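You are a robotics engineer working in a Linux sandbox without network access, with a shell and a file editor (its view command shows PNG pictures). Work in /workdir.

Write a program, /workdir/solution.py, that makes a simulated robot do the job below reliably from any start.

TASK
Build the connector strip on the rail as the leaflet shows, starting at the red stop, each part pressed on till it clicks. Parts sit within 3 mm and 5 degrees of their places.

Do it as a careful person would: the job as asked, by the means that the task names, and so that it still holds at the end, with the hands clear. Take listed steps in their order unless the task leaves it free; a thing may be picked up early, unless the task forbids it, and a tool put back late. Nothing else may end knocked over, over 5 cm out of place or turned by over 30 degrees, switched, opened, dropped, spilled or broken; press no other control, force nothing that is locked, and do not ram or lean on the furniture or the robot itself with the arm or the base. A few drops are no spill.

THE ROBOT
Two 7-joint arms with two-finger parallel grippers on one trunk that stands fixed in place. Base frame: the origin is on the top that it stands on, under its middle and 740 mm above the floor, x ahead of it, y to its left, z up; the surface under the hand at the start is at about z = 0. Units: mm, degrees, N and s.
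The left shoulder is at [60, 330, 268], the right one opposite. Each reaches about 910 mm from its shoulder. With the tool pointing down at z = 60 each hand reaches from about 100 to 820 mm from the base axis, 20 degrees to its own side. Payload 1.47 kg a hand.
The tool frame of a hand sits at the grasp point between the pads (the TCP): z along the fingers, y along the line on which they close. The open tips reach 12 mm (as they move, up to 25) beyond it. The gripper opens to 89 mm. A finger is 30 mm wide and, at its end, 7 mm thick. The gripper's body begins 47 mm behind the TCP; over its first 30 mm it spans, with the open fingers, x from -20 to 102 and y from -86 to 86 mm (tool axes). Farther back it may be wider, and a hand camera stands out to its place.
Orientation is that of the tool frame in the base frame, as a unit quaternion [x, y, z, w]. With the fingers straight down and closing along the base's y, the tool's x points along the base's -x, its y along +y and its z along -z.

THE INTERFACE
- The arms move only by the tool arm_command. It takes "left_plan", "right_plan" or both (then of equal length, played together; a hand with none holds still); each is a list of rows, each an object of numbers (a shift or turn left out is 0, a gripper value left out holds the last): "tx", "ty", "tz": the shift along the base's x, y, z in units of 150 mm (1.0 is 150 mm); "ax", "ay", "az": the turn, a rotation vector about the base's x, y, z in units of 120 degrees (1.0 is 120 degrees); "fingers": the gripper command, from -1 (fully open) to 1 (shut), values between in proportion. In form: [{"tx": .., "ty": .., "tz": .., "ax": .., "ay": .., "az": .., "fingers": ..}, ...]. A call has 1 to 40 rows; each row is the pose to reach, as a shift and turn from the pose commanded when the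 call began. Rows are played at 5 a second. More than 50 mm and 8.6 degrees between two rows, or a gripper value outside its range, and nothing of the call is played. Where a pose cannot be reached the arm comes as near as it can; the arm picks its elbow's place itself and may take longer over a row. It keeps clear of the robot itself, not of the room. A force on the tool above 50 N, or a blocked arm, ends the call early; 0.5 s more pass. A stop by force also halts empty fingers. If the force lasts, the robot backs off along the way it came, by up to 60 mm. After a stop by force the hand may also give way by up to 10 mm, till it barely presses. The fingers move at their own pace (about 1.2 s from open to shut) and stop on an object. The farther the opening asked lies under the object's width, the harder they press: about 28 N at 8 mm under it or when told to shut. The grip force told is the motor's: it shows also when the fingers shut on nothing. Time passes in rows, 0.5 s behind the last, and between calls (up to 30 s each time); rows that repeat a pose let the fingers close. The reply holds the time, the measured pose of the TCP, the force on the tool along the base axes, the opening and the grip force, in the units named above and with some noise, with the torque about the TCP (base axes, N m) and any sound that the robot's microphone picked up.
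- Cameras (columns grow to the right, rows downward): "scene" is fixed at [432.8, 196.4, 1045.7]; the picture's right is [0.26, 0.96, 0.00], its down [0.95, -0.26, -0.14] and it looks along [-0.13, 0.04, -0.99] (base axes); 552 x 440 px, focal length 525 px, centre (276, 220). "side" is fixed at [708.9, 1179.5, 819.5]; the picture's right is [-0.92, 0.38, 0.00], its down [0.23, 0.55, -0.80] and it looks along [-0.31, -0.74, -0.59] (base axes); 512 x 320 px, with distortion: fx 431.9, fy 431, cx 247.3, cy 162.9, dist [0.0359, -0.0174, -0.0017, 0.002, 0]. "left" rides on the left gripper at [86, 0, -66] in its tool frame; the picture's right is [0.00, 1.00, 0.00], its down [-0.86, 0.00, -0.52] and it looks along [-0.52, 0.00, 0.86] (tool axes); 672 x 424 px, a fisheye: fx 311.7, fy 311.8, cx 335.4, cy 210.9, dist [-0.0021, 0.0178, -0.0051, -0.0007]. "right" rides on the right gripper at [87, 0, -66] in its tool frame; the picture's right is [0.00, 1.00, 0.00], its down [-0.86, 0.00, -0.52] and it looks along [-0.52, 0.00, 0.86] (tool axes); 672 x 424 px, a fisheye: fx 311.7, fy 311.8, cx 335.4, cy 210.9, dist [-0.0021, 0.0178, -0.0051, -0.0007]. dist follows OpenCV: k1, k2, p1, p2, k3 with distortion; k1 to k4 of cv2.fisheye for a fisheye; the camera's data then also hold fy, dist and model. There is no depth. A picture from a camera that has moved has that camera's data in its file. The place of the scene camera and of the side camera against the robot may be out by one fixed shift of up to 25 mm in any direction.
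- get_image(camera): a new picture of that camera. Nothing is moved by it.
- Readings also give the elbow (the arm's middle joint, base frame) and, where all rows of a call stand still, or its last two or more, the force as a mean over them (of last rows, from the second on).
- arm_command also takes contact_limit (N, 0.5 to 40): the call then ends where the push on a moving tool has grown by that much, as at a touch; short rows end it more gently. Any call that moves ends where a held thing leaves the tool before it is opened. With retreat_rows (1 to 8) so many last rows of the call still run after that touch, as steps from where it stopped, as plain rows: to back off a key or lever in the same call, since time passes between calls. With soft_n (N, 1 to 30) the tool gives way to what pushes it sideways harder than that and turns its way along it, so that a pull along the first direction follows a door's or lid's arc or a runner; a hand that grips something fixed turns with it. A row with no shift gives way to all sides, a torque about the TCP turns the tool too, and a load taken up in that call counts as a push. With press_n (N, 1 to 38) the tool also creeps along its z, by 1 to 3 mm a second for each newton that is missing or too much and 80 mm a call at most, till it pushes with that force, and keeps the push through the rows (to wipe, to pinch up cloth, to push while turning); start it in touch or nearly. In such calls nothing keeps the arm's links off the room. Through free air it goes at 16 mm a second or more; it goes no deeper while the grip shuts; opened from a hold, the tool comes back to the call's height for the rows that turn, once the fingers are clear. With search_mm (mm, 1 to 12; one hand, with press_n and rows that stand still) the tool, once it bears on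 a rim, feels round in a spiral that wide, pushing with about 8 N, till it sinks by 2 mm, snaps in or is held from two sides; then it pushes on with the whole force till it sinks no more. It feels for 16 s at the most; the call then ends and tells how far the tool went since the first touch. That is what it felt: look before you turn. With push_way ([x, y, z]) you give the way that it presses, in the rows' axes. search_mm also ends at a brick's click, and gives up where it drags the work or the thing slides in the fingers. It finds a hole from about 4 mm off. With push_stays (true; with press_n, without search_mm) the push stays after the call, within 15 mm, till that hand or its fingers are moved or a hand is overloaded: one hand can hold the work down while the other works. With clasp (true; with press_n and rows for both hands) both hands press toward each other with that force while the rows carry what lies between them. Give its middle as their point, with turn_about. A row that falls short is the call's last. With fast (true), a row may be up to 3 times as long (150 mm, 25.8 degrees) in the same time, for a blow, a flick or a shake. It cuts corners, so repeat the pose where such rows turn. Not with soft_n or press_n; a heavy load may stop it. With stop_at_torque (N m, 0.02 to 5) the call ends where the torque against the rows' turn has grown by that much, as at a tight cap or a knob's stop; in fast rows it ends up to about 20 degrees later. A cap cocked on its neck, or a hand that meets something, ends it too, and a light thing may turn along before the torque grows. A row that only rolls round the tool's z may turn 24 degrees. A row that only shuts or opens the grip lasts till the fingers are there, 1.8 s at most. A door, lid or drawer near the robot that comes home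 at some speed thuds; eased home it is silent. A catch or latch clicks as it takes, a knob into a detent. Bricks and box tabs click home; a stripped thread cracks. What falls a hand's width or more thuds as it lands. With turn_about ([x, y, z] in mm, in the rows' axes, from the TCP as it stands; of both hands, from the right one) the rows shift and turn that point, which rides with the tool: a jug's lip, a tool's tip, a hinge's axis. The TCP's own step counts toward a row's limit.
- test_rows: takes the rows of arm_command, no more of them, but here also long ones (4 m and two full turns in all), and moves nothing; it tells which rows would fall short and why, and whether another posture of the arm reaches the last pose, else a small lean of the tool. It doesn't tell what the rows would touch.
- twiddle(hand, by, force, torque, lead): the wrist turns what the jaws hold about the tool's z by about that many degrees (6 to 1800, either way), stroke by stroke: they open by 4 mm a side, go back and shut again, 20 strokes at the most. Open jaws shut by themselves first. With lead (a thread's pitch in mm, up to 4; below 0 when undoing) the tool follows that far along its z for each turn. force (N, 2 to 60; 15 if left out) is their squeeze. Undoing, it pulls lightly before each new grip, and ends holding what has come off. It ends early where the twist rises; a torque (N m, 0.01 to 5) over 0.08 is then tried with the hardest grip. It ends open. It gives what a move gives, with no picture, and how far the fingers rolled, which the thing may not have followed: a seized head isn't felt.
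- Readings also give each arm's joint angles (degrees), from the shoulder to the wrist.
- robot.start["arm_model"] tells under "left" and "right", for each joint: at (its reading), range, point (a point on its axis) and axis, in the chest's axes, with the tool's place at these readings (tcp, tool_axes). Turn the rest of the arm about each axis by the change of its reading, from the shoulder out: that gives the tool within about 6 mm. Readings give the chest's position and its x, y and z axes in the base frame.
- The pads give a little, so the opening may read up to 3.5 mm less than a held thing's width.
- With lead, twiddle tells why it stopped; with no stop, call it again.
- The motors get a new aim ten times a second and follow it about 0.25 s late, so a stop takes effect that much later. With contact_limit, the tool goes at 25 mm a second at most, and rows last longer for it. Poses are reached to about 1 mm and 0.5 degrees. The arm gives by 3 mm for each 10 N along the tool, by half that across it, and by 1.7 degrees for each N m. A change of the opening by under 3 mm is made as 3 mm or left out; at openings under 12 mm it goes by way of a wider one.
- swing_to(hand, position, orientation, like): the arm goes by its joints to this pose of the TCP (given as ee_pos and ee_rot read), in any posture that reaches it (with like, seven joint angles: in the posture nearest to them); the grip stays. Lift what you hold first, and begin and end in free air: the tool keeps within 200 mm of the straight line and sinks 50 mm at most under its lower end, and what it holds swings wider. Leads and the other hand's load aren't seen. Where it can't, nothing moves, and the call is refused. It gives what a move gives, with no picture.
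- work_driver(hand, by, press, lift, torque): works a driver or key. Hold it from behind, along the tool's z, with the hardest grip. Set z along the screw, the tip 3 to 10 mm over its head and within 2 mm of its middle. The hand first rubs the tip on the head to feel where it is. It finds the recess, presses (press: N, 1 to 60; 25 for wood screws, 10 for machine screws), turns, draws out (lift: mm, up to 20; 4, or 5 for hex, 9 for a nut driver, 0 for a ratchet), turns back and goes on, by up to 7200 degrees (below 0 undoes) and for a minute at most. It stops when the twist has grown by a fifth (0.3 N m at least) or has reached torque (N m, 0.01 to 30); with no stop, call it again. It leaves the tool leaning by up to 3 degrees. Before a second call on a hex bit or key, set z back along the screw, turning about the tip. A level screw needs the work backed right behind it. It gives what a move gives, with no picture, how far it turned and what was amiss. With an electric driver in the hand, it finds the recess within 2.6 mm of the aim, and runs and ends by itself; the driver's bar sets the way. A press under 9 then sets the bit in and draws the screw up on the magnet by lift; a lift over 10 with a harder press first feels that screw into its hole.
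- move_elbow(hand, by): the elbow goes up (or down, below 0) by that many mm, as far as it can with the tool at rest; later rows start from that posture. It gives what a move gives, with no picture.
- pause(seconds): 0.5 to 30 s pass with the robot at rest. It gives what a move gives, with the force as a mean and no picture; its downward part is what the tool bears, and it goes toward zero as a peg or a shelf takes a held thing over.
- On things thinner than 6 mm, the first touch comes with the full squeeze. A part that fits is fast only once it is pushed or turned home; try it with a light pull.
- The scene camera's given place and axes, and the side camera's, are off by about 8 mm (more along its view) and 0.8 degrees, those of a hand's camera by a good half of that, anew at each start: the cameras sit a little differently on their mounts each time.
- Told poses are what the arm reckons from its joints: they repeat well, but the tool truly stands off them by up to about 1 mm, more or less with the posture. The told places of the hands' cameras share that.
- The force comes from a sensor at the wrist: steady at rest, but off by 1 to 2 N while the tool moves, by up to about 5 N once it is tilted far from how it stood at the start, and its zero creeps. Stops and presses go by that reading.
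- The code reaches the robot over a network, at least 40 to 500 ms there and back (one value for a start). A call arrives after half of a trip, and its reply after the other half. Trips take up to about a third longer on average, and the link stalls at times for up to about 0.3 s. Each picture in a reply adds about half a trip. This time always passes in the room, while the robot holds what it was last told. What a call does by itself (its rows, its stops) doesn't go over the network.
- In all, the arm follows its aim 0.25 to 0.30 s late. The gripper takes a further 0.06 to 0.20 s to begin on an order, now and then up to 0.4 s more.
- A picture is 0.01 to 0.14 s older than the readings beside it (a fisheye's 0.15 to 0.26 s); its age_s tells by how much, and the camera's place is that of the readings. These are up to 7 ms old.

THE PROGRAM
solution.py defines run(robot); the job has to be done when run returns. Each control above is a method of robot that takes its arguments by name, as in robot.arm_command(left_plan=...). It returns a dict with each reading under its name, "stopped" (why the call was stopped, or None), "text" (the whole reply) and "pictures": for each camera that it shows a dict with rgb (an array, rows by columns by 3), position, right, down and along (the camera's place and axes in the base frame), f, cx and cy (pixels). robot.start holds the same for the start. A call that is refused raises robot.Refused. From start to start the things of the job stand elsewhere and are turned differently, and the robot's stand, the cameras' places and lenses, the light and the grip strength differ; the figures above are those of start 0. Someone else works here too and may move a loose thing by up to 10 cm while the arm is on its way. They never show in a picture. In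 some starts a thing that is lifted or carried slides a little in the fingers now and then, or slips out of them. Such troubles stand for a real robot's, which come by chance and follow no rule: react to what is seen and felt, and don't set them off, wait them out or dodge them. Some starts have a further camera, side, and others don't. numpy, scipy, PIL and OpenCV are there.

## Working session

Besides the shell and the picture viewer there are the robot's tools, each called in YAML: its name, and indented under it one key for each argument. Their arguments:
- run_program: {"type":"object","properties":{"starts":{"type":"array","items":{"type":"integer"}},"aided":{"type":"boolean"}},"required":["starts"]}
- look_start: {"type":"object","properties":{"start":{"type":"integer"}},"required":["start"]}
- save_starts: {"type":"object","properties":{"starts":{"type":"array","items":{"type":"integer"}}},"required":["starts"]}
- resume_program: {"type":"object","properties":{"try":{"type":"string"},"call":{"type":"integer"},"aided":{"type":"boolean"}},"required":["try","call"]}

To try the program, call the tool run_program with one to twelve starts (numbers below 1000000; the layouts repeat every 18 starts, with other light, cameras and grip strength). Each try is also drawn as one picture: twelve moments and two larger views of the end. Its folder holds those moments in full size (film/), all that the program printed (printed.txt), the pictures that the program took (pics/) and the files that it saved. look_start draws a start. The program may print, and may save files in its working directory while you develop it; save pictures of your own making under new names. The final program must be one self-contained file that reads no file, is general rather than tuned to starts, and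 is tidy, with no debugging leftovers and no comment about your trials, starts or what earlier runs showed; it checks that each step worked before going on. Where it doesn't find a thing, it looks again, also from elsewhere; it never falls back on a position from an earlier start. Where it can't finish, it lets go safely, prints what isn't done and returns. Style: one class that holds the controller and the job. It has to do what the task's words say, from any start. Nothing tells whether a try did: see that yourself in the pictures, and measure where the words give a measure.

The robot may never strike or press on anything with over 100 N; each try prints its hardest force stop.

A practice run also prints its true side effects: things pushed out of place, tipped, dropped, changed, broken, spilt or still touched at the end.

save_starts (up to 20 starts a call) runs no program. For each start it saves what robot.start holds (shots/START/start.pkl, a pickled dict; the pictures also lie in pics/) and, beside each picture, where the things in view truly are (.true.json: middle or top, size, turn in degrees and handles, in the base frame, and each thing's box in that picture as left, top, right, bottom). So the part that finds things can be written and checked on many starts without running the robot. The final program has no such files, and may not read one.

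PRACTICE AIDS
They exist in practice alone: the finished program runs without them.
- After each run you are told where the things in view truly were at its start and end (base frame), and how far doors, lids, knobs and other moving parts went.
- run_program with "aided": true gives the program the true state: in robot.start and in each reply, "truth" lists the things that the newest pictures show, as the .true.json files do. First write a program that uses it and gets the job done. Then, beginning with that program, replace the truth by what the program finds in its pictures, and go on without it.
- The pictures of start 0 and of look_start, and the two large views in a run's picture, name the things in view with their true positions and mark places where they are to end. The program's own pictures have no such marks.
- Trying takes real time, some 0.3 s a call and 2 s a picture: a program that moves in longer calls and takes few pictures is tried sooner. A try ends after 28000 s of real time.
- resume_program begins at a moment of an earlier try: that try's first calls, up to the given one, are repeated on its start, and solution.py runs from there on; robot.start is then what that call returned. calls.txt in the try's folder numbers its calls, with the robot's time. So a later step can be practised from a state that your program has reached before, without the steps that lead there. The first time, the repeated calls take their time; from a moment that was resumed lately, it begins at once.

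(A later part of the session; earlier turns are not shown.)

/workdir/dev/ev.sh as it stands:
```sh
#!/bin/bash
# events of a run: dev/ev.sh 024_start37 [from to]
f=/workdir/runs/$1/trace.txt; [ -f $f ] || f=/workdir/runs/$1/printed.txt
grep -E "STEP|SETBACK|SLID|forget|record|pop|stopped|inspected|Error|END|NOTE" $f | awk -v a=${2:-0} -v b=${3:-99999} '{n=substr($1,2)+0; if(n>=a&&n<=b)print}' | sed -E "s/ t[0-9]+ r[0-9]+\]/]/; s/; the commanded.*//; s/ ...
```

run_program:
  starts: [90,91,92,93,94,95,96,97,98,99,100,101]
  aided: true

```text
start 90: the program ran to its end; ended at 1785 s after 1059 calls; force stops 0; side effects: none; picture: runs/028_start90/film.png
truly, at the start (base frame, mm): end clamp middle [547.0, 443.0, 6.0], turned -18.0 degrees; phase terminal middle [315.0, 421.0, 8.0], turned -83.0 degrees; phase terminal middle [124.0, 246.0, 8.0], turned 131.0 degrees; phase terminal middle [417.0, 328.0, 8.0], turned -120.0 degrees; partition plate middle [267.0, 65.0, 34.0], turned -135.0 degrees; neutral terminal middle [248.0, 342.0, 8.0], turned -89.0 degrees; neutral terminal middle [481.0, 515.0, 8.0], turned -56.0 degrees; earth terminal middle [444.0, 235.0, 8.0], turned -60.0 degrees; earth terminal middle [69.0, 109.0, 8.0], turned 131.0 degrees; end clamp middle [386.0, 136.0, 6.0], turned 95.0 degrees; plug-in bridge middle [334.0, 183.0, 4.0], turned 126.0 degrees; plug-in bridge middle [310.0, -3.0, 4.0], turned 170.0 degrees; marker tag middle [82.0, -161.0, 6.0], turned 165.0 degrees; leaflet middle [578.0, 59.0, 133.0], turned -134.0 degrees
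truly, at the end (base frame, mm): end clamp middle [236.0, 173.0, 41.0], turned 45.0 degrees; phase terminal middle [293.0, 229.0, 45.0], turned 45.0 degrees; phase terminal middle [304.0, 240.0, 45.0], turned 45.0 degrees; phase terminal middle [314.0, 251.0, 45.0], turned 45.0 degrees; partition plate middle [286.0, 222.0, 49.0], turned -135.0 degrees; neutral terminal middle [279.0, 215.0, 45.0], turned 45.0 degrees; neutral terminal middle [268.0, 204.0, 45.0], turned 45.0 degrees; earth terminal middle [257.0, 193.0, 45.0], turned -135.0 degrees; earth terminal middle [246.0, 182.0, 45.0], turned -135.0 degrees; end clamp middle [324.0, 261.0, 41.0], turned 45.0 degrees; plug-in bridge middle [304.0, 240.0, 72.0], turned 45.0 degrees; plug-in bridge middle [273.0, 210.0, 72.0], turned -135.0 degrees; marker tag middle [236.0, 173.0, 67.0], turned -135.0 degrees; leaflet middle [578.0, 59.0, 133.0], turned -134.0 degrees
the strip is built: every part has clicked home
END 13 setbacks 2

start 91: the program ran to its end; ended at 2642 s after 1678 calls; force stops 0; side effects: none; picture: runs/028_start91/film.png
truly, at the start (base frame, mm): end clamp middle [380.0, -171.0, 6.0], turned -80.0 degrees; phase terminal middle [362.0, 132.0, 8.0], turned -177.0 degrees; phase terminal middle [288.0, 4.0, 8.0], turned 129.0 degrees; phase terminal middle [185.0, 232.0, 8.0], turned 136.0 degrees; partition plate middle [293.0, -215.0, 34.0], turned -90.0 degrees; neutral terminal middle [92.0, -445.0, 8.0], turned -119.0 degrees; neutral terminal middle [105.0, 3.0, 8.0], turned -10.0 degrees; earth terminal middle [187.0, 139.0, 8.0], turned 61.0 degrees; earth terminal middle [366.0, -446.0, 8.0], turned -31.0 degrees; end clamp middle [335.0, -99.0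, 6.0], turned 13.0 degrees; plug-in bridge middle [369.0, -238.0, 4.0], turned 17.0 degrees; plug-in bridge middle [263.0, -142.0, 4.0], turned -142.0 degrees; marker tag middle [360.0, -365.0, 6.0], turned 158.0 degrees; leaflet middle [532.0, -34.0, 133.0], turned -88.0 degrees
truly, at the end (base frame, mm): end clamp middle [380.0, -171.0, 6.0], turned -80.0 degrees; phase terminal middle [195.0, -66.0, 45.0], turned -90.0 degrees; phase terminal middle [195.0, -50.0, 45.0], turned -90.0 degrees; phase terminal middle [195.0, -81.0, 45.0], turned -90.0 degrees; partition plate middle [195.0, -91.0, 49.0], turned -90.0 degrees; neutral terminal middle [195.0, -116.0, 45.0], turned -90.0 degrees; neutral terminal middle [195.0, -101.0, 45.0], turned -90.0 degrees; earth terminal middle [195.0, -132.0, 45.0], turned -90.0 degrees; earth terminal middle [447.0, -214.0, 27.0], turned 3.0 degrees; end clamp middle [195.0, -36.0, 41.0], turned -90.0 degrees; plug-in bridge middle [369.0, -238.0, 4.0], turned 17.0 degrees; plug-in bridge middle [364.0, -32.0, 4.0], turned 47.0 degrees; marker tag middle [360.0, -365.0, 6.0], turned 158.0 degrees; leaflet middle [534.0, -34.0, 133.0], turned -88.0 degrees
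END 8 setbacks 13

start 92: the program ran to its end; ended at 1951 s after 1108 calls; force stops 0; side effects: none; picture: runs/028_start92/film.png
truly, at the start (base frame, mm): end clamp middle [439.0, 447.0, 6.0], turned -110.0 degrees; phase terminal middle [544.0, 398.0, 8.0], turned -165.0 degrees; phase terminal middle [384.0, 164.0, 8.0], turned -47.0 degrees; phase terminal middle [490.0, 235.0, 8.0], turned -119.0 degrees; partition plate middle [267.0, 65.0, 34.0], turned -135.0 degrees; neutral terminal middle [126.0, 130.0, 8.0], turned -113.0 degrees; neutral terminal middle [179.0, 247.0, 8.0], turned 141.0 degrees; earth terminal middle [225.0, 364.0, 8.0], turned 38.0 degrees; earth terminal middle [64.0, -112.0, 8.0], turned 65.0 degrees; end clamp middle [277.0, 315.0, 6.0], turned -171.0 degrees; plug-in bridge middle [321.0, 7.0, 4.0], turned 38.0 degrees; plug-in bridge middle [318.0, 124.0, 4.0], turned 170.0 degrees; marker tag middle [329.0, -161.0, 6.0], turned 122.0 degrees; leaflet middle [575.0, 8.0, 133.0], turned -140.0 degrees
truly, at the end (base frame, mm): end clamp middle [236.0, 173.0, 41.0], turned -135.0 degrees; phase terminal middle [293.0, 229.0, 45.0], turned 45.0 degrees; phase terminal middle [314.0, 251.0, 45.0], turned -135.0 degrees; phase terminal middle [304.0, 240.0, 45.0], turned 45.0 degrees; partition plate middle [286.0, 222.0, 49.0], turned -135.0 degrees; neutral terminal middle [268.0, 204.0, 45.0], turned 45.0 degrees; neutral terminal middle [279.0, 215.0, 45.0], turned -135.0 degrees; earth terminal middle [257.0, 193.0, 45.0], turned 45.0 degrees; earth terminal middle [246.0, 182.0, 45.0], turned 45.0 degrees; end clamp middle [324.0, 261.0, 41.0], turned -135.0 degrees; plug-in bridge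 middle [304.0, 240.0, 72.0], turned -135.0 degrees; plug-in bridge middle [273.0, 210.0, 72.0], turned -135.0 degrees; marker tag middle [236.0, 173.0, 67.0], turned -135.0 degrees; leaflet middle [575.0, 8.0, 133.0], turned -140.0 degrees
the strip is built: every part has clicked home
END 13 setbacks 0

start 93: the program ran to its end; ended at 1814 s after 1191 calls; force stops 0; side effects: none; picture: runs/028_start93/film.png
truly, at the start (base frame, mm): end clamp middle [228.0, 334.0, 6.0], turned -40.0 degrees; phase terminal middle [508.0, 263.0, 8.0], turned -94.0 degrees; phase terminal middle [338.0, 29.0, 8.0], turned 113.0 degrees; phase terminal middle [548.0, 417.0, 8.0], turned 159.0 degrees; partition plate middle [267.0, 65.0, 34.0], turned -135.0 degrees; neutral terminal middle [372.0, 363.0, 8.0], turned -125.0 degrees; neutral terminal middle [357.0, 137.0, 8.0], turned -159.0 degrees; earth terminal middle [417.0, 228.0, 8.0], turned 74.0 degrees; earth terminal middle [99.0, 70.0, 8.0], turned -145.0 degrees; end clamp middle [186.0, -185.0, 6.0], turned 175.0 degrees; plug-in bridge middle [70.0, -51.0, 4.0], turned 140.0 degrees; plug-in bridge middle [33.0, 141.0, 4.0], turned -135.0 degrees; marker tag middle [138.0, 247.0, 6.0], turned 121.0 degrees; leaflet middle [507.0, -38.0, 133.0], turned -134.0 degrees
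truly, at the end (base frame, mm): end clamp middle [324.0, 261.0, 41.0], turned 45.0 degrees; phase terminal middle [314.0, 251.0, 45.0], turned 45.0 degrees; phase terminal middle [304.0, 240.0, 45.0], turned 45.0 degrees; phase terminal middle [293.0, 229.0, 45.0], turned 45.0 degrees; partition plate middle [286.0, 222.0, 49.0], turned -135.0 degrees; neutral terminal middle [268.0, 204.0, 45.0], turned 45.0 degrees; neutral terminal middle [279.0, 215.0, 45.0], turned 45.0 degrees; earth terminal middle [257.0, 193.0, 45.0], turned 45.0 degrees; earth terminal middle [246.0, 182.0, 45.0], turned 45.0 degrees; end clamp middle [236.0, 173.0, 41.0], turned 45.0 degrees; plug-in bridge middle [304.0, 240.0, 72.0], turned -135.0 degrees; plug-in bridge middle [273.0, 210.0, 72.0], turned -135.0 degrees; marker tag middle [236.0, 173.0, 67.0], turned -136.0 degrees; leaflet middle [507.0, -38.0, 133.0], turned -134.0 degrees
the strip is built: every part has clicked home
END 13 setbacks 1

start 94: the program did not end by itself; ended at 1132 s after 797 calls; force stops 0; side effects: ts clamp is still touched; picture: runs/028_start94/film.png
truly, at the start (base frame, mm): end clamp middle [336.0, 390.0, 6.0], turned 15.0 degrees; phase terminal middle [669.0, 248.0, 8.0], turned 78.0 degrees; phase terminal middle [202.0, 289.0, 8.0], turned 173.0 degrees; phase terminal middle [600.0, 421.0, 8.0], turned -93.0 degrees; partition plate middle [267.0, 65.0, 34.0], turned -135.0 degrees; neutral terminal middle [491.0, 198.0, 8.0], turned 36.0 degrees; neutral terminal middle [428.0, 134.0, 8.0], turned -46.0 degrees; earth terminal middle [333.0, 21.0, 8.0], turned -71.0 degrees; earth terminal middle [375.0, 71.0, 8.0], turned -86.0 degrees; end clamp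 middle [97.0, 73.0, 6.0], turned -167.0 degrees; plug-in bridge middle [387.0, 288.0, 7.0], turned 98.0 degrees; plug-in bridge middle [-26.0, 107.0, 4.0], turned 68.0 degrees; marker tag middle [200.0, -139.0, 6.0], turned 55.0 degrees; leaflet middle [525.0, -64.0, 133.0], turned -148.0 degrees
truly, at the end (base frame, mm): end clamp middle [324.0, 261.0, 41.0], turned -135.0 degrees; phase terminal middle [293.0, 229.0, 45.0], turned 45.0 degrees; phase terminal middle [314.0, 251.0, 45.0], turned -135.0 degrees; phase terminal middle [304.0, 240.0, 45.0], turned 45.0 degrees; partition plate middle [286.0, 222.0, 49.0], turned -135.0 degrees; neutral terminal middle [268.0, 204.0, 45.0], turned -135.0 degrees; neutral terminal middle [279.0, 215.0, 45.0], turned -135.0 degrees; earth terminal middle [246.0, 182.0, 45.0], turned 45.0 degrees; earth terminal middle [257.0, 193.0, 45.0], turned 45.0 degrees; end clamp middle [236.0, 172.0, 115.0], turned 45.0 degrees; plug-in bridge middle [387.0, 288.0, 7.0], turned 98.0 degrees; plug-in bridge middle [-26.0, 107.0, 4.0], turned 68.0 degrees; marker tag middle [200.0, -139.0, 6.0], turned 55.0 degrees; leaflet middle [525.0, -64.0, 133.0], turned -148.0 degrees

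start 95: the program did not end by itself; ended at 82 s after 53 calls; force stops 0; side effects: none; picture: runs/028_start95/film.png
truly, at the start (base frame, mm): end clamp middle [308.0, 506.0, 6.0], turned 139.0 degrees; phase terminal middle [11.0, 134.0, 8.0], turned 168.0 degrees; phase terminal middle [373.0, 384.0, 8.0], turned -179.0 degrees; phase terminal middle [278.0, 354.0, 8.0], turned -30.0 degrees; partition plate middle [293.0, 85.0, 34.0], turned -90.0 degrees; neutral terminal middle [375.0, -82.0, 8.0], turned 127.0 degrees; neutral terminal middle [222.0, 496.0, 8.0], turned -68.0 degrees; earth terminal middle [369.0, 215.0, 8.0], turned -95.0 degrees; earth terminal middle [138.0, 234.0, 26.0], turned 174.0 degrees; end clamp middle [376.0, -195.0, 6.0], turned 15.0 degrees; plug-in bridge middle [261.0, 192.0, 4.0], turned 45.0 degrees; plug-in bridge middle [86.0, 106.0, 4.0], turned 159.0 degrees; marker tag middle [154.0, -149.0, 6.0], turned 71.0 degrees; leaflet middle [546.0, 132.0, 133.0], turned -85.0 degrees
truly, at the end (base frame, mm): end clamp middle [308.0, 506.0, 6.0], turned 139.0 degrees; phase terminal middle [11.0, 134.0, 8.0], turned 168.0 degrees; phase terminal middle [373.0, 384.0, 8.0], turned -179.0 degrees; phase terminal middle [278.0, 354.0, 8.0], turned -30.0 degrees; partition plate middle [293.0, 85.0, 34.0], turned -90.0 degrees; neutral terminal middle [375.0, -82.0, 8.0], turned 127.0 degrees; neutral terminal middle [222.0, 496.0, 8.0], turned -68.0 degrees; earth terminal middle [369.0, 215.0, 8.0], turned -95.0 degrees; earth terminal middle [138.0, 234.0, 26.0], turned 174.0 degrees; end clamp middle [376.0, -195.0, 6.0], turned 15.0 degrees; plug-in bridge middle [261.0, 192.0, 4.0],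 turned 45.0 degrees; plug-in bridge middle [86.0, 106.0, 4.0], turned 159.0 degrees; marker tag middle [154.0, -149.0, 6.0], turned 71.0 degrees; leaflet middle [546.0, 132.0, 133.0], turned -85.0 degrees

start 96: the program ran to its end; ended at 2811 s after 1736 calls; force stops 0; side effects: none; picture: runs/028_start96/film.png
truly, at the start (base frame, mm): end clamp middle [105.0, 139.0, 6.0], turned 152.0 degrees; phase terminal middle [100.0, -226.0, 8.0], turned -132.0 degrees; phase terminal middle [262.0, 129.0, 8.0], turned -80.0 degrees; phase terminal middle [345.0, 202.0, 8.0], turned 123.0 degrees; partition plate middle [293.0, -215.0, 34.0], turned -90.0 degrees; neutral terminal middle [185.0, -401.0, 8.0], turned -32.0 degrees; neutral terminal middle [332.0, -16.0, 8.0], turned 112.0 degrees; earth terminal middle [362.0, -122.0, 8.0], turned -165.0 degrees; earth terminal middle [425.0, -404.0, 8.0], turned -63.0 degrees; end clamp middle [361.0, -301.0, 6.0], turned -163.0 degrees; plug-in bridge middle [83.0, -119.0, 4.0], turned -135.0 degrees; plug-in bridge middle [241.0, -58.0, 8.0], turned 74.0 degrees; marker tag middle [192.0, -470.0, 6.0], turned 84.0 degrees; leaflet middle [550.0, -29.0, 133.0], turned -100.0 degrees
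truly, at the end (base frame, mm): end clamp middle [195.0, -161.0, 41.0], turned 90.0 degrees; phase terminal middle [195.0, -66.0, 45.0], turned -90.0 degrees; phase terminal middle [195.0, -50.0, 45.0], turned -90.0 degrees; phase terminal middle [195.0, -81.0, 45.0], turned -90.0 degrees; partition plate middle [195.0, -91.0, 49.0], turned -90.0 degrees; neutral terminal middle [195.0, -116.0, 45.0], turned 90.0 degrees; neutral terminal middle [195.0, -101.0, 45.0], turned -90.0 degrees; earth terminal middle [195.0, -132.0, 45.0], turned 90.0 degrees; earth terminal middle [195.0, -147.0, 45.0], turned 90.0 degrees; end clamp middle [195.0, -36.0, 41.0], turned -90.0 degrees; plug-in bridge middle [195.0, -66.0, 72.0], turned -90.0 degrees; plug-in bridge middle [195.0, -109.0, 72.0], turned -90.0 degrees; marker tag middle [407.0, -548.0, 6.0], turned 175.0 degrees; leaflet middle [550.0, -29.0, 133.0], turned -100.0 degrees
not done: step 13, the marker tag
END 12 setbacks 5

start 97: the program ran to its end; ended at 1873 s after 1071 calls; force stops 0; side effects: none; picture: runs/028_start97/film.png
truly, at the start (base frame, mm): end clamp middle [539.0, 345.0, 6.0], turned -36.0 degrees; phase terminal middle [395.0, 104.0, 8.0], turned 26.0 degrees; phase terminal middle [478.0, 295.0, 8.0], turned 154.0 degrees; phase terminal middle [298.0, 389.0, 8.0], turned 75.0 degrees; partition plate middle [267.0, 65.0, 34.0], turned -135.0 degrees; neutral terminal middle [114.0, 55.0, 8.0], turned 149.0 degrees; neutral terminal middle [464.0, 154.0, 8.0], turned 55.0 degrees; earth terminal middle [431.0, 370.0, 8.0], turned 158.0 degrees; earth terminal middle [52.0, 123.0, 8.0], turned -162.0 degrees; end clamp middle [400.0, 228.0, 6.0], turned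 37.0 degrees; plug-in bridge middle [253.0, 316.0, 4.0], turned -8.0 degrees; plug-in bridge middle [191.0, -144.0, 4.0], turned 115.0 degrees; marker tag middle [287.0, 108.0, 7.0], turned 45.0 degrees; leaflet middle [553.0, -14.0, 133.0], turned -142.0 degrees
truly, at the end (base frame, mm): end clamp middle [236.0, 173.0, 41.0], turned 45.0 degrees; phase terminal middle [304.0, 240.0, 45.0], turned -135.0 degrees; phase terminal middle [293.0, 229.0, 45.0], turned -135.0 degrees; phase terminal middle [314.0, 251.0, 45.0], turned -135.0 degrees; partition plate middle [286.0, 222.0, 49.0], turned -135.0 degrees; neutral terminal middle [268.0, 204.0, 45.0], turned 45.0 degrees; neutral terminal middle [279.0, 215.0, 45.0], turned 45.0 degrees; earth terminal middle [246.0, 182.0, 45.0], turned 45.0 degrees; earth terminal middle [257.0, 193.0, 45.0], turned 45.0 degrees; end clamp middle [324.0, 261.0, 41.0], turned -135.0 degrees; plug-in bridge middle [304.0, 240.0, 72.0], turned 45.0 degrees; plug-in bridge middle [273.0, 210.0, 72.0], turned -135.0 degrees; marker tag middle [236.0, 173.0, 67.0], turned -135.0 degrees; leaflet middle [553.0, -14.0, 133.0], turned -142.0 degrees
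the strip is built: every part has clicked home
END 13 setbacks 1

start 98: the program ran to its end; ended at 1946 s after 1022 calls; force stops 0; side effects: none; picture: runs/028_start98/film.png
truly, at the start (base frame, mm): end clamp middle [349.0, 163.0, 6.0], turned 42.0 degrees; phase terminal middle [371.0, 278.0, 8.0], turned -23.0 degrees; phase terminal middle [292.0, 369.0, 8.0], turned -148.0 degrees; phase terminal middle [270.0, 255.0, 8.0], turned 176.0 degrees; partition plate middle [293.0, 85.0, 34.0], turned -90.0 degrees; neutral terminal middle [109.0, -26.0, 8.0], turned 94.0 degrees; neutral terminal middle [279.0, 587.0, 8.0], turned 27.0 degrees; earth terminal middle [69.0, 168.0, 26.0], turned 3.0 degrees; earth terminal middle [386.0, -67.0, 8.0], turned -73.0 degrees; end clamp middle [138.0, -113.0, 6.0], turned 111.0 degrees; plug-in bridge middle [398.0, 40.0, 4.0], turned 162.0 degrees; plug-in bridge middle [238.0, -124.0, 4.0], turned -11.0 degrees; marker tag middle [213.0, 10.0, 6.0], turned -103.0 degrees; leaflet middle [539.0, 303.0, 133.0], turned -86.0 degrees
truly, at the end (base frame, mm): end clamp middle [195.0, 264.0, 41.0], turned -90.0 degrees; phase terminal middle [195.0, 219.0, 45.0], turned 90.0 degrees; phase terminal middle [195.0, 234.0, 45.0], turned 90.0 degrees; phase terminal middle [195.0, 250.0, 45.0], turned -90.0 degrees; partition plate middle [195.0, 209.0, 49.0], turned -90.0 degrees; neutral terminal middle [195.0, 199.0, 45.0], turned -90.0 degrees; neutral terminal middle [195.0, 184.0, 45.0], turned -90.0 degrees; earth terminal middle [195.0, 168.0, 45.0], turned -90.0 degrees; earth terminal middle [195.0, 153.0, 45.0], turned 90.0 degrees; end clamp middle [195.0, 139.0, 41.0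], turned -90.0 degrees; plug-in bridge middle [195.0, 234.0, 72.0], turned -90.0 degrees; plug-in bridge middle [195.0, 191.0, 72.0], turned -90.0 degrees; marker tag middle [195.0, 139.0, 67.0], turned -90.0 degrees
the strip is built: every part has clicked home
END 13 setbacks 0

start 99: the program ran to its end; ended at 1417 s after 1027 calls; force stops 0; side effects: none; picture: runs/028_start99/film.png
truly, at the start (base frame, mm): end clamp middle [460.0, 447.0, 6.0], turned 132.0 degrees; phase terminal middle [465.0, 205.0, 8.0], turned 19.0 degrees; phase terminal middle [539.0, 367.0, 8.0], turned -43.0 degrees; phase terminal middle [585.0, 245.0, 8.0], turned -26.0 degrees; partition plate middle [267.0, 65.0, 34.0], turned -135.0 degrees; neutral terminal middle [113.0, 185.0, 8.0], turned -80.0 degrees; neutral terminal middle [372.0, 387.0, 8.0], turned 82.0 degrees; earth terminal middle [366.0, 102.0, 8.0], turned -5.0 degrees; earth terminal middle [123.0, 76.0, 8.0], turned 43.0 degrees; end clamp middle [5.0, 170.0, 6.0], turned 170.0 degrees; plug-in bridge middle [76.0, -57.0, 4.0], turned -82.0 degrees; plug-in bridge middle [207.0, 319.0, 4.0], turned -179.0 degrees; marker tag middle [282.0, -73.0, 6.0], turned 126.0 degrees; leaflet middle [538.0, -37.0, 133.0], turned -137.0 degrees
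truly, at the end (base frame, mm): end clamp middle [324.0, 261.0, 41.0], turned -135.0 degrees; phase terminal middle [314.0, 251.0, 45.0], turned 45.0 degrees; phase terminal middle [304.0, 240.0, 45.0], turned 45.0 degrees; phase terminal middle [293.0, 229.0, 45.0], turned 45.0 degrees; partition plate middle [286.0, 222.0, 49.0], turned -135.0 degrees; neutral terminal middle [279.0, 215.0, 45.0], turned 45.0 degrees; neutral terminal middle [268.0, 204.0, 45.0], turned 45.0 degrees; earth terminal middle [257.0, 193.0, 45.0], turned -135.0 degrees; earth terminal middle [246.0, 182.0, 45.0], turned -135.0 degrees; end clamp middle [236.0, 173.0, 41.0], turned 45.0 degrees; plug-in bridge middle [304.0, 240.0, 72.0], turned 45.0 degrees; plug-in bridge middle [273.0, 210.0, 72.0], turned -135.0 degrees; marker tag middle [236.0, 173.0, 67.0], turned -135.0 degrees; leaflet middle [538.0, -37.0, 133.0], turned -137.0 degrees
the strip is built: every part has clicked home
END 13 setbacks 0

start 100: the program ran to its end; ended at 1949 s after 1168 calls; force stops 0; side effects: none; picture: runs/028_start100/film.png
truly, at the start (base frame, mm): end clamp middle [335.0, 52.0, 6.0], turned 0.0 degrees; phase terminal middle [486.0, 325.0, 8.0], turned -67.0 degrees; phase terminal middle [217.0, 286.0, 8.0], turned -146.0 degrees; phase terminal middle [285.0, 351.0, 8.0], turned -96.0 degrees; partition plate middle [197.0, -6.0, 34.0], turned -135.0 degrees; neutral terminal middle [413.0, 99.0, 8.0], turned 121.0 degrees; neutral terminal middle [255.0, 30.0, 8.0], turned 17.0 degrees; earth terminal middle [421.0, 245.0, 8.0], turned 95.0 degrees; earth terminal middle [-70.0, 83.0, 8.0], turned -68.0 degrees; end clamp middle [8.0, 145.0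, 6.0], turned 97.0 degrees; plug-in bridge middle [118.0, 159.0, 4.0], turned 156.0 degrees; plug-in bridge middle [341.0, 170.0, 4.0], turned 48.0 degrees; marker tag middle [136.0, 49.0, 9.0], turned -132.0 degrees; leaflet middle [496.0, -77.0, 133.0], turned -125.0 degrees
truly, at the end (base frame, mm): end clamp middle [254.0, 190.0, 41.0], turned 45.0 degrees; phase terminal middle [233.0, 169.0, 45.0], turned 45.0 degrees; phase terminal middle [222.0, 158.0, 45.0], turned 45.0 degrees; phase terminal middle [244.0, 180.0, 45.0], turned 45.0 degrees; partition plate middle [215.0, 151.0, 49.0], turned -135.0 degrees; neutral terminal middle [197.0, 133.0, 45.0], turned 45.0 degrees; neutral terminal middle [208.0, 144.0, 45.0], turned 45.0 degrees; earth terminal middle [175.0, 112.0, 45.0], turned -135.0 degrees; earth terminal middle [186.0, 123.0, 45.0], turned 45.0 degrees; end clamp middle [165.0, 102.0, 41.0], turned 45.0 degrees; plug-in bridge middle [233.0, 169.0, 72.0], turned -135.0 degrees; plug-in bridge middle [203.0, 139.0, 72.0], turned -135.0 degrees; marker tag middle [165.0, 102.0, 67.0], turned 45.0 degrees; leaflet middle [496.0, -77.0, 133.0], turned -125.0 degrees
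the strip is built: every part has clicked home
END 13 setbacks 2

start 101: the program ran to its end; ended at 2583 s after 1541 calls; force stops 0; side effects: none; picture: runs/028_start101/film.png
truly, at the start (base frame, mm): end clamp middle [336.0, 95.0, 6.0], turned 12.0 degrees; phase terminal middle [174.0, 87.0, 8.0], turned -77.0 degrees; phase terminal middle [288.0, 22.0, 8.0], turned 104.0 degrees; phase terminal middle [348.0, 182.0, 8.0], turned -115.0 degrees; partition plate middle [293.0, -215.0, 34.0], turned -90.0 degrees; neutral terminal middle [293.0, -57.0, 8.0], turned 0.0 degrees; neutral terminal middle [385.0, -117.0, 8.0], turned -80.0 degrees; earth terminal middle [120.0, -10.0, 8.0], turned 93.0 degrees; earth terminal middle [2.0, -233.0, 8.0], turned 0.0 degrees; end clamp middle [66.0, -129.0, 6.0], turned 23.0 degrees; plug-in bridge middle [277.0, -136.0, 4.0], turned 101.0 degrees; plug-in bridge middle [113.0, -448.0, 4.0], turned 128.0 degrees; marker tag middle [228.0, -437.0, 6.0], turned 168.0 degrees; leaflet middle [554.0, -2.0, 133.0], turned -83.0 degrees
truly, at the end (base frame, mm): end clamp middle [195.0, -161.0, 41.0], turned -90.0 degrees; phase terminal middle [195.0, -66.0, 45.0], turned 90.0 degrees; phase terminal middle [195.0, -50.0, 45.0], turned 90.0 degrees; phase terminal middle [195.0, -81.0, 45.0], turned -90.0 degrees; partition plate middle [195.0, -91.0, 49.0], turned -90.0 degrees; neutral terminal middle [195.0, -101.0, 45.0], turned -90.0 degrees; neutral terminal middle [195.0, -116.0, 45.0], turned -89.0 degrees; earth terminal middle [195.0, -132.0, 45.0], turned -90.0 degrees; earth terminal middle [195.0, -147.0, 45.0], turned 90.0 degrees; end clamp middle [195.0, -36.0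, 41.0], turned 90.0 degrees; plug-in bridge middle [195.0, -66.0, 72.0], turned -90.0 degrees; plug-in bridge middle [195.0, -109.0, 72.0], turned -90.0 degrees; marker tag middle [393.0, -236.0, 6.0], turned -43.0 degrees; leaflet middle [554.0, -2.0, 133.0], turned -83.0 degrees
not done: step 13, the marker tag
END 12 setbacks 3
```

```bash
cd /workdir; for s in 94 95; do ls -la runs/028_start$s | grep -vE "fit|state" | head; cat runs/028_start$s/printed.txt | tail -5; tail -3 runs/028_start$s/trace.txt | cut -c1-150; tail -3 runs/028_start$s/calls.txt | cut -c1-200; done; free -m; dmesg 2>/dev/null | tail -5; cat /sys/fs/cgroup/memory.max /sys/fs/cgroup/memory.events 2>/dev/null
```

```text
total 20400
drwxr-xr-x  4 agent agent     4096 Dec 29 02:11 .
drwxr-xr-x 73 agent agent     4096 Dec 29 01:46 ..
-rw-r--r--  1 agent agent 11404720 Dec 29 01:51 backdrops.pkl
-rw-r--r--  1 agent agent    17675 Jan  1  1970 calls.txt
drwxr-xr-x  2 agent agent     4096 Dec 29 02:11 film
-rw-r--r--  1 agent agent  1452947 Jan  1  1970 film.png
-rw-r--r--  1 agent agent  2973820 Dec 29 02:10 log.pkl
drwxr-xr-x  2 agent agent    12288 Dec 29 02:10 pics
-rw-r--r--  1 agent agent        0 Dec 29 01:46 printed.txt
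   fit064 err [-1.7 -0.4 -1. ] was [-1.5 -0.2 -1. ] fit_resting end clamp d [-0.2 -0.3 -0. ] rv [ 0.  -0.   0.1] sup 0.98
   fit065 err [-0.  -0.6 -1.1] was [ 0.5 -0.4 -0.9] fit_held end clamp d [-0.6 -0.1 -0.1] rv [3.3 0.2 0.2] sup 0.73
[794 t1129 r1472]    SLID [ 0.8 -0.1  2.8] rv[-0.1 -1.7  0. ]
795 1130.3 s swing_to
796 1131.4 s pause
797 1131.6 s get_image
total 7288
drwxr-xr-x  4 agent agent    4096 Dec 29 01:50 .
drwxr-xr-x 73 agent agent    4096 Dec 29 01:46 ..
-rw-r--r--  1 agent agent 5702488 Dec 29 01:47 backdrops.pkl
-rw-r--r--  1 agent agent    1005 Jan  1  1970 calls.txt
drwxr-xr-x  2 agent agent    4096 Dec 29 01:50 film
-rw-r--r--  1 agent agent 1530516 Jan  1  1970 film.png
-rw-r--r--  1 agent agent  188468 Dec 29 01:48 log.pkl
drwxr-xr-x  2 agent agent    4096 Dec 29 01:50 pics
-rw-r--r--  1 agent agent       0 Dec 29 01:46 printed.txt
   locate (60, 60, 10) [194.6 198.9   0. ] rv[  0.    0.  -89.6] 0.55
[44 t68 r74] 8 calibrated right [ 1.1  0.4 -6. ] rv[-0.4 -0.2  0.7] rail [195.  198.9   0.1] rv[ -0.   -0.  -90.1]
   locate (300, 250, 90) [292.2  -1.8   0.1] rv[  0.    0.  -89.8] 0.94
51 80.3 s swing_to
52 81.5 s pause
53 81.6 s get_image
               total        used        free      shared  buff/cache   available
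Mem:            3984         375        3298          13         551        3608
Swap:              0           0           0
```

```bash
cd /workdir; dev/ev.sh 028_start91 | grep -vE "record|inspected" | tail -42 | cut -c1-118; for s in 96 101; do echo == $s; dev/ev.sh 028_start$s | grep -E "marker|SETBACK" | head -22 | cut -c1-118; done
```

```text
[674] STEP 5 neutral stand right 60>30 [321 -41 8] [365 46 0]
[694] STEP 5 neutral seat right 0>0 [365 46 26] [ 197 -102 18]
[727] STEP 6 neutral stand right 65>25 [ 95 -445 7] [365 46 0]
[752] STEP 6 neutral seat right 0>0 [365 46 26] [ 197 -117 18]
[787] STEP 7 earth stand right 30>60 [189 137 7] [361 -78 0]
[799] arm_command ['stopped in row 7 (right hand): the held thing left the tool
[799] SETBACK the part slipped out of the fingers
[804] NOTE inspect earth [210 113 27] mark 0.57
[818] STEP 7 earth stand right 60>30 [ 367 -447 7] [ 434 -335 0]
[840] NOTE rescue blue bridge [ 262 -143 4] up [ 0 1 -0]
[869] NOTE rescue blue bridge [ 292 -104 4] up [-0 1 0]
[895] NOTE rescue blue bridge [308 -38 4] up [ 0 1 -0]
[921] NOTE rescue blue bridge [325 -56 4] up [0 1 0]
[946] NOTE inspect blue bridge [333 -79 14] mark 0.69
[959] NOTE rescue blue bridge [334 -76 4] up [-0 1 -0]
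[984] NOTE inspect blue bridge [367 -35 14] mark 0.67
[997] STEP 7 earth seat right 0>0 [ 434 -335 26] [ 197 -133 18]
[1014] swing_to ['stopped (right hand): the held thing left the tool
[1014] SETBACK the part slipped out of the fingers
[1018] NOTE inspect earth [ 448 -224 25] mark 0.49
[1021] NOTE inspect blue bridge [366 -37 4] mark 0.76
[1042] NOTE rescue earth [205 110 28] up [ 0.85 -0 -0.52]
[1054] swing_to ['stopped (right hand): the held thing left the tool
[1054] SETBACK the part slipped out of the fingers
[1066] STEP 7 earth stand right 60>30 [127 147 7] [211 224 0]
[1094] STEP 7 earth seat right 0>0 [211 224 26] [ 197 -133 18]
[1117] SETBACK the part touched something on its way down
[1131] NOTE search_rail ['earth']
[1150] NOTE inspect blue bridge [369 -36 14] mark 0.76
[1169] STEP 7 earth seat left 0>0 [252 77 25] [ 197 -133 18]
[1235] SETBACK no earth was found
[1239] NOTE search_rail ['earth']
[1259] NOTE inspect earth [ 196 -146 46] mark 0.00
[1330] NOTE inspect earth [ 457 -226 27] mark 0.52
[1330] NOTE inspect earth [ 434 -250 27] mark 0.32
[1352] NOTE search_rail ['earth']
[1463] SETBACK no earth was found
[1563] NOTE search_rail ['earth']
[1678] SETBACK no earth was found
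 self.press_again() if self.popped else self.advance()
RuntimeError: no earth was found
[1678] END 8
== 96
[232] SETBACK the part is not where it was
[371] SETBACK the part slipped out of the fingers
[858] SETBACK the part slipped out of the fingers
[972] SETBACK the fingers touched something on their way down
[1001] SETBACK the fingers touched something on their way down
[1101] NOTE rescue marker tag [ 192 -471 5] up [0 1 0]
[1131] record marker tag [ 225 -494 6] mark 0.93 reach 336
[1131] NOTE rescue marker tag [ 225 -494 6] up [ 0 1 -0]
[1154] record marker tag [ 240 -527 6] mark 0.96 reach 332
[1154] NOTE rescue marker tag [ 240 -527 6] up [0 1 0]
[1184] record marker tag [ 314 -567 6] mark 0.94 reach 319
[1184] NOTE rescue marker tag [ 314 -567 6] up [ 0 1 -0]
[1210] record marker tag [ 318 -560 6] mark 0.96 reach 336
[1210] NOTE rescue marker tag [ 318 -560 6] up [ 0 1 -0]
[1236] record marker tag [ 386 -544 6] mark 0.93 reach 331
[1236] NOTE rescue marker tag [ 386 -544 6] up [ 0 1 -0]
[1261] record marker tag [ 350 -568 6] mark 0.95 reach 318
[1261] NOTE rescue marker tag [ 350 -568 6] up [0 1 0]
[1288] record marker tag [ 374 -532 6] mark 0.96 reach 328
[1288] NOTE rescue marker tag [ 374 -532 6] up [-0 1 -0]
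[1315] record marker tag [ 383 -543 6] mark 0.94 reach 325
[1315] NOTE rescue marker tag [ 383 -543 6] up [0 1 0]
== 101
[826] SETBACK the hand cannot come down to the part
[946] NOTE rescue marker tag [ 227 -437 6] up [0 1 0]
[972] record marker tag [ 373 -440 6] mark 0.91 reach 333
[972] NOTE rescue marker tag [ 373 -440 6] up [0 1 0]
[998] record marker tag [ 397 -417 6] mark 0.88 reach 326
[998] NOTE rescue marker tag [ 397 -417 6] up [0 1 0]
[1023] record marker tag [ 467 -313 6] mark 0.83 reach 336
[1023] NOTE rescue marker tag [ 467 -313 6] up [-0 1 0]
[1030] forget measure_loose marker tag [ 466 -312 6]
[1030] record marker tag [ 449 -246 6] mark 0.86 reach 195
[1030] SETBACK the part is not where it was
[1032] NOTE rescue marker tag [ 449 -246 6] up [-0 1 -0]
[1057] record marker tag [ 386 -248 6] mark 0.93 reach 337
[1057] NOTE rescue marker tag [ 386 -248 6] up [ 0 1 -0]
[1070] SETBACK the part slipped out of the fingers
[1075] record marker tag [ 393 -254 6] mark 0.90 reach 339
[1075] NOTE rescue marker tag [ 393 -254 6] up [ 0 1 -0]
[1100] record marker tag [ 372 -250 6] mark 0.87 reach 341
[1100] NOTE rescue marker tag [ 372 -250 6] up [-0 1 0]
[1124] record marker tag [ 377 -274 6] mark 0.84 reach 335
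[1124] NOTE rescue marker tag [ 377 -274 6] up [ 0 1 -0]
[1154] record marker tag [ 376 -293 6] mark 0.88 reach 339
```

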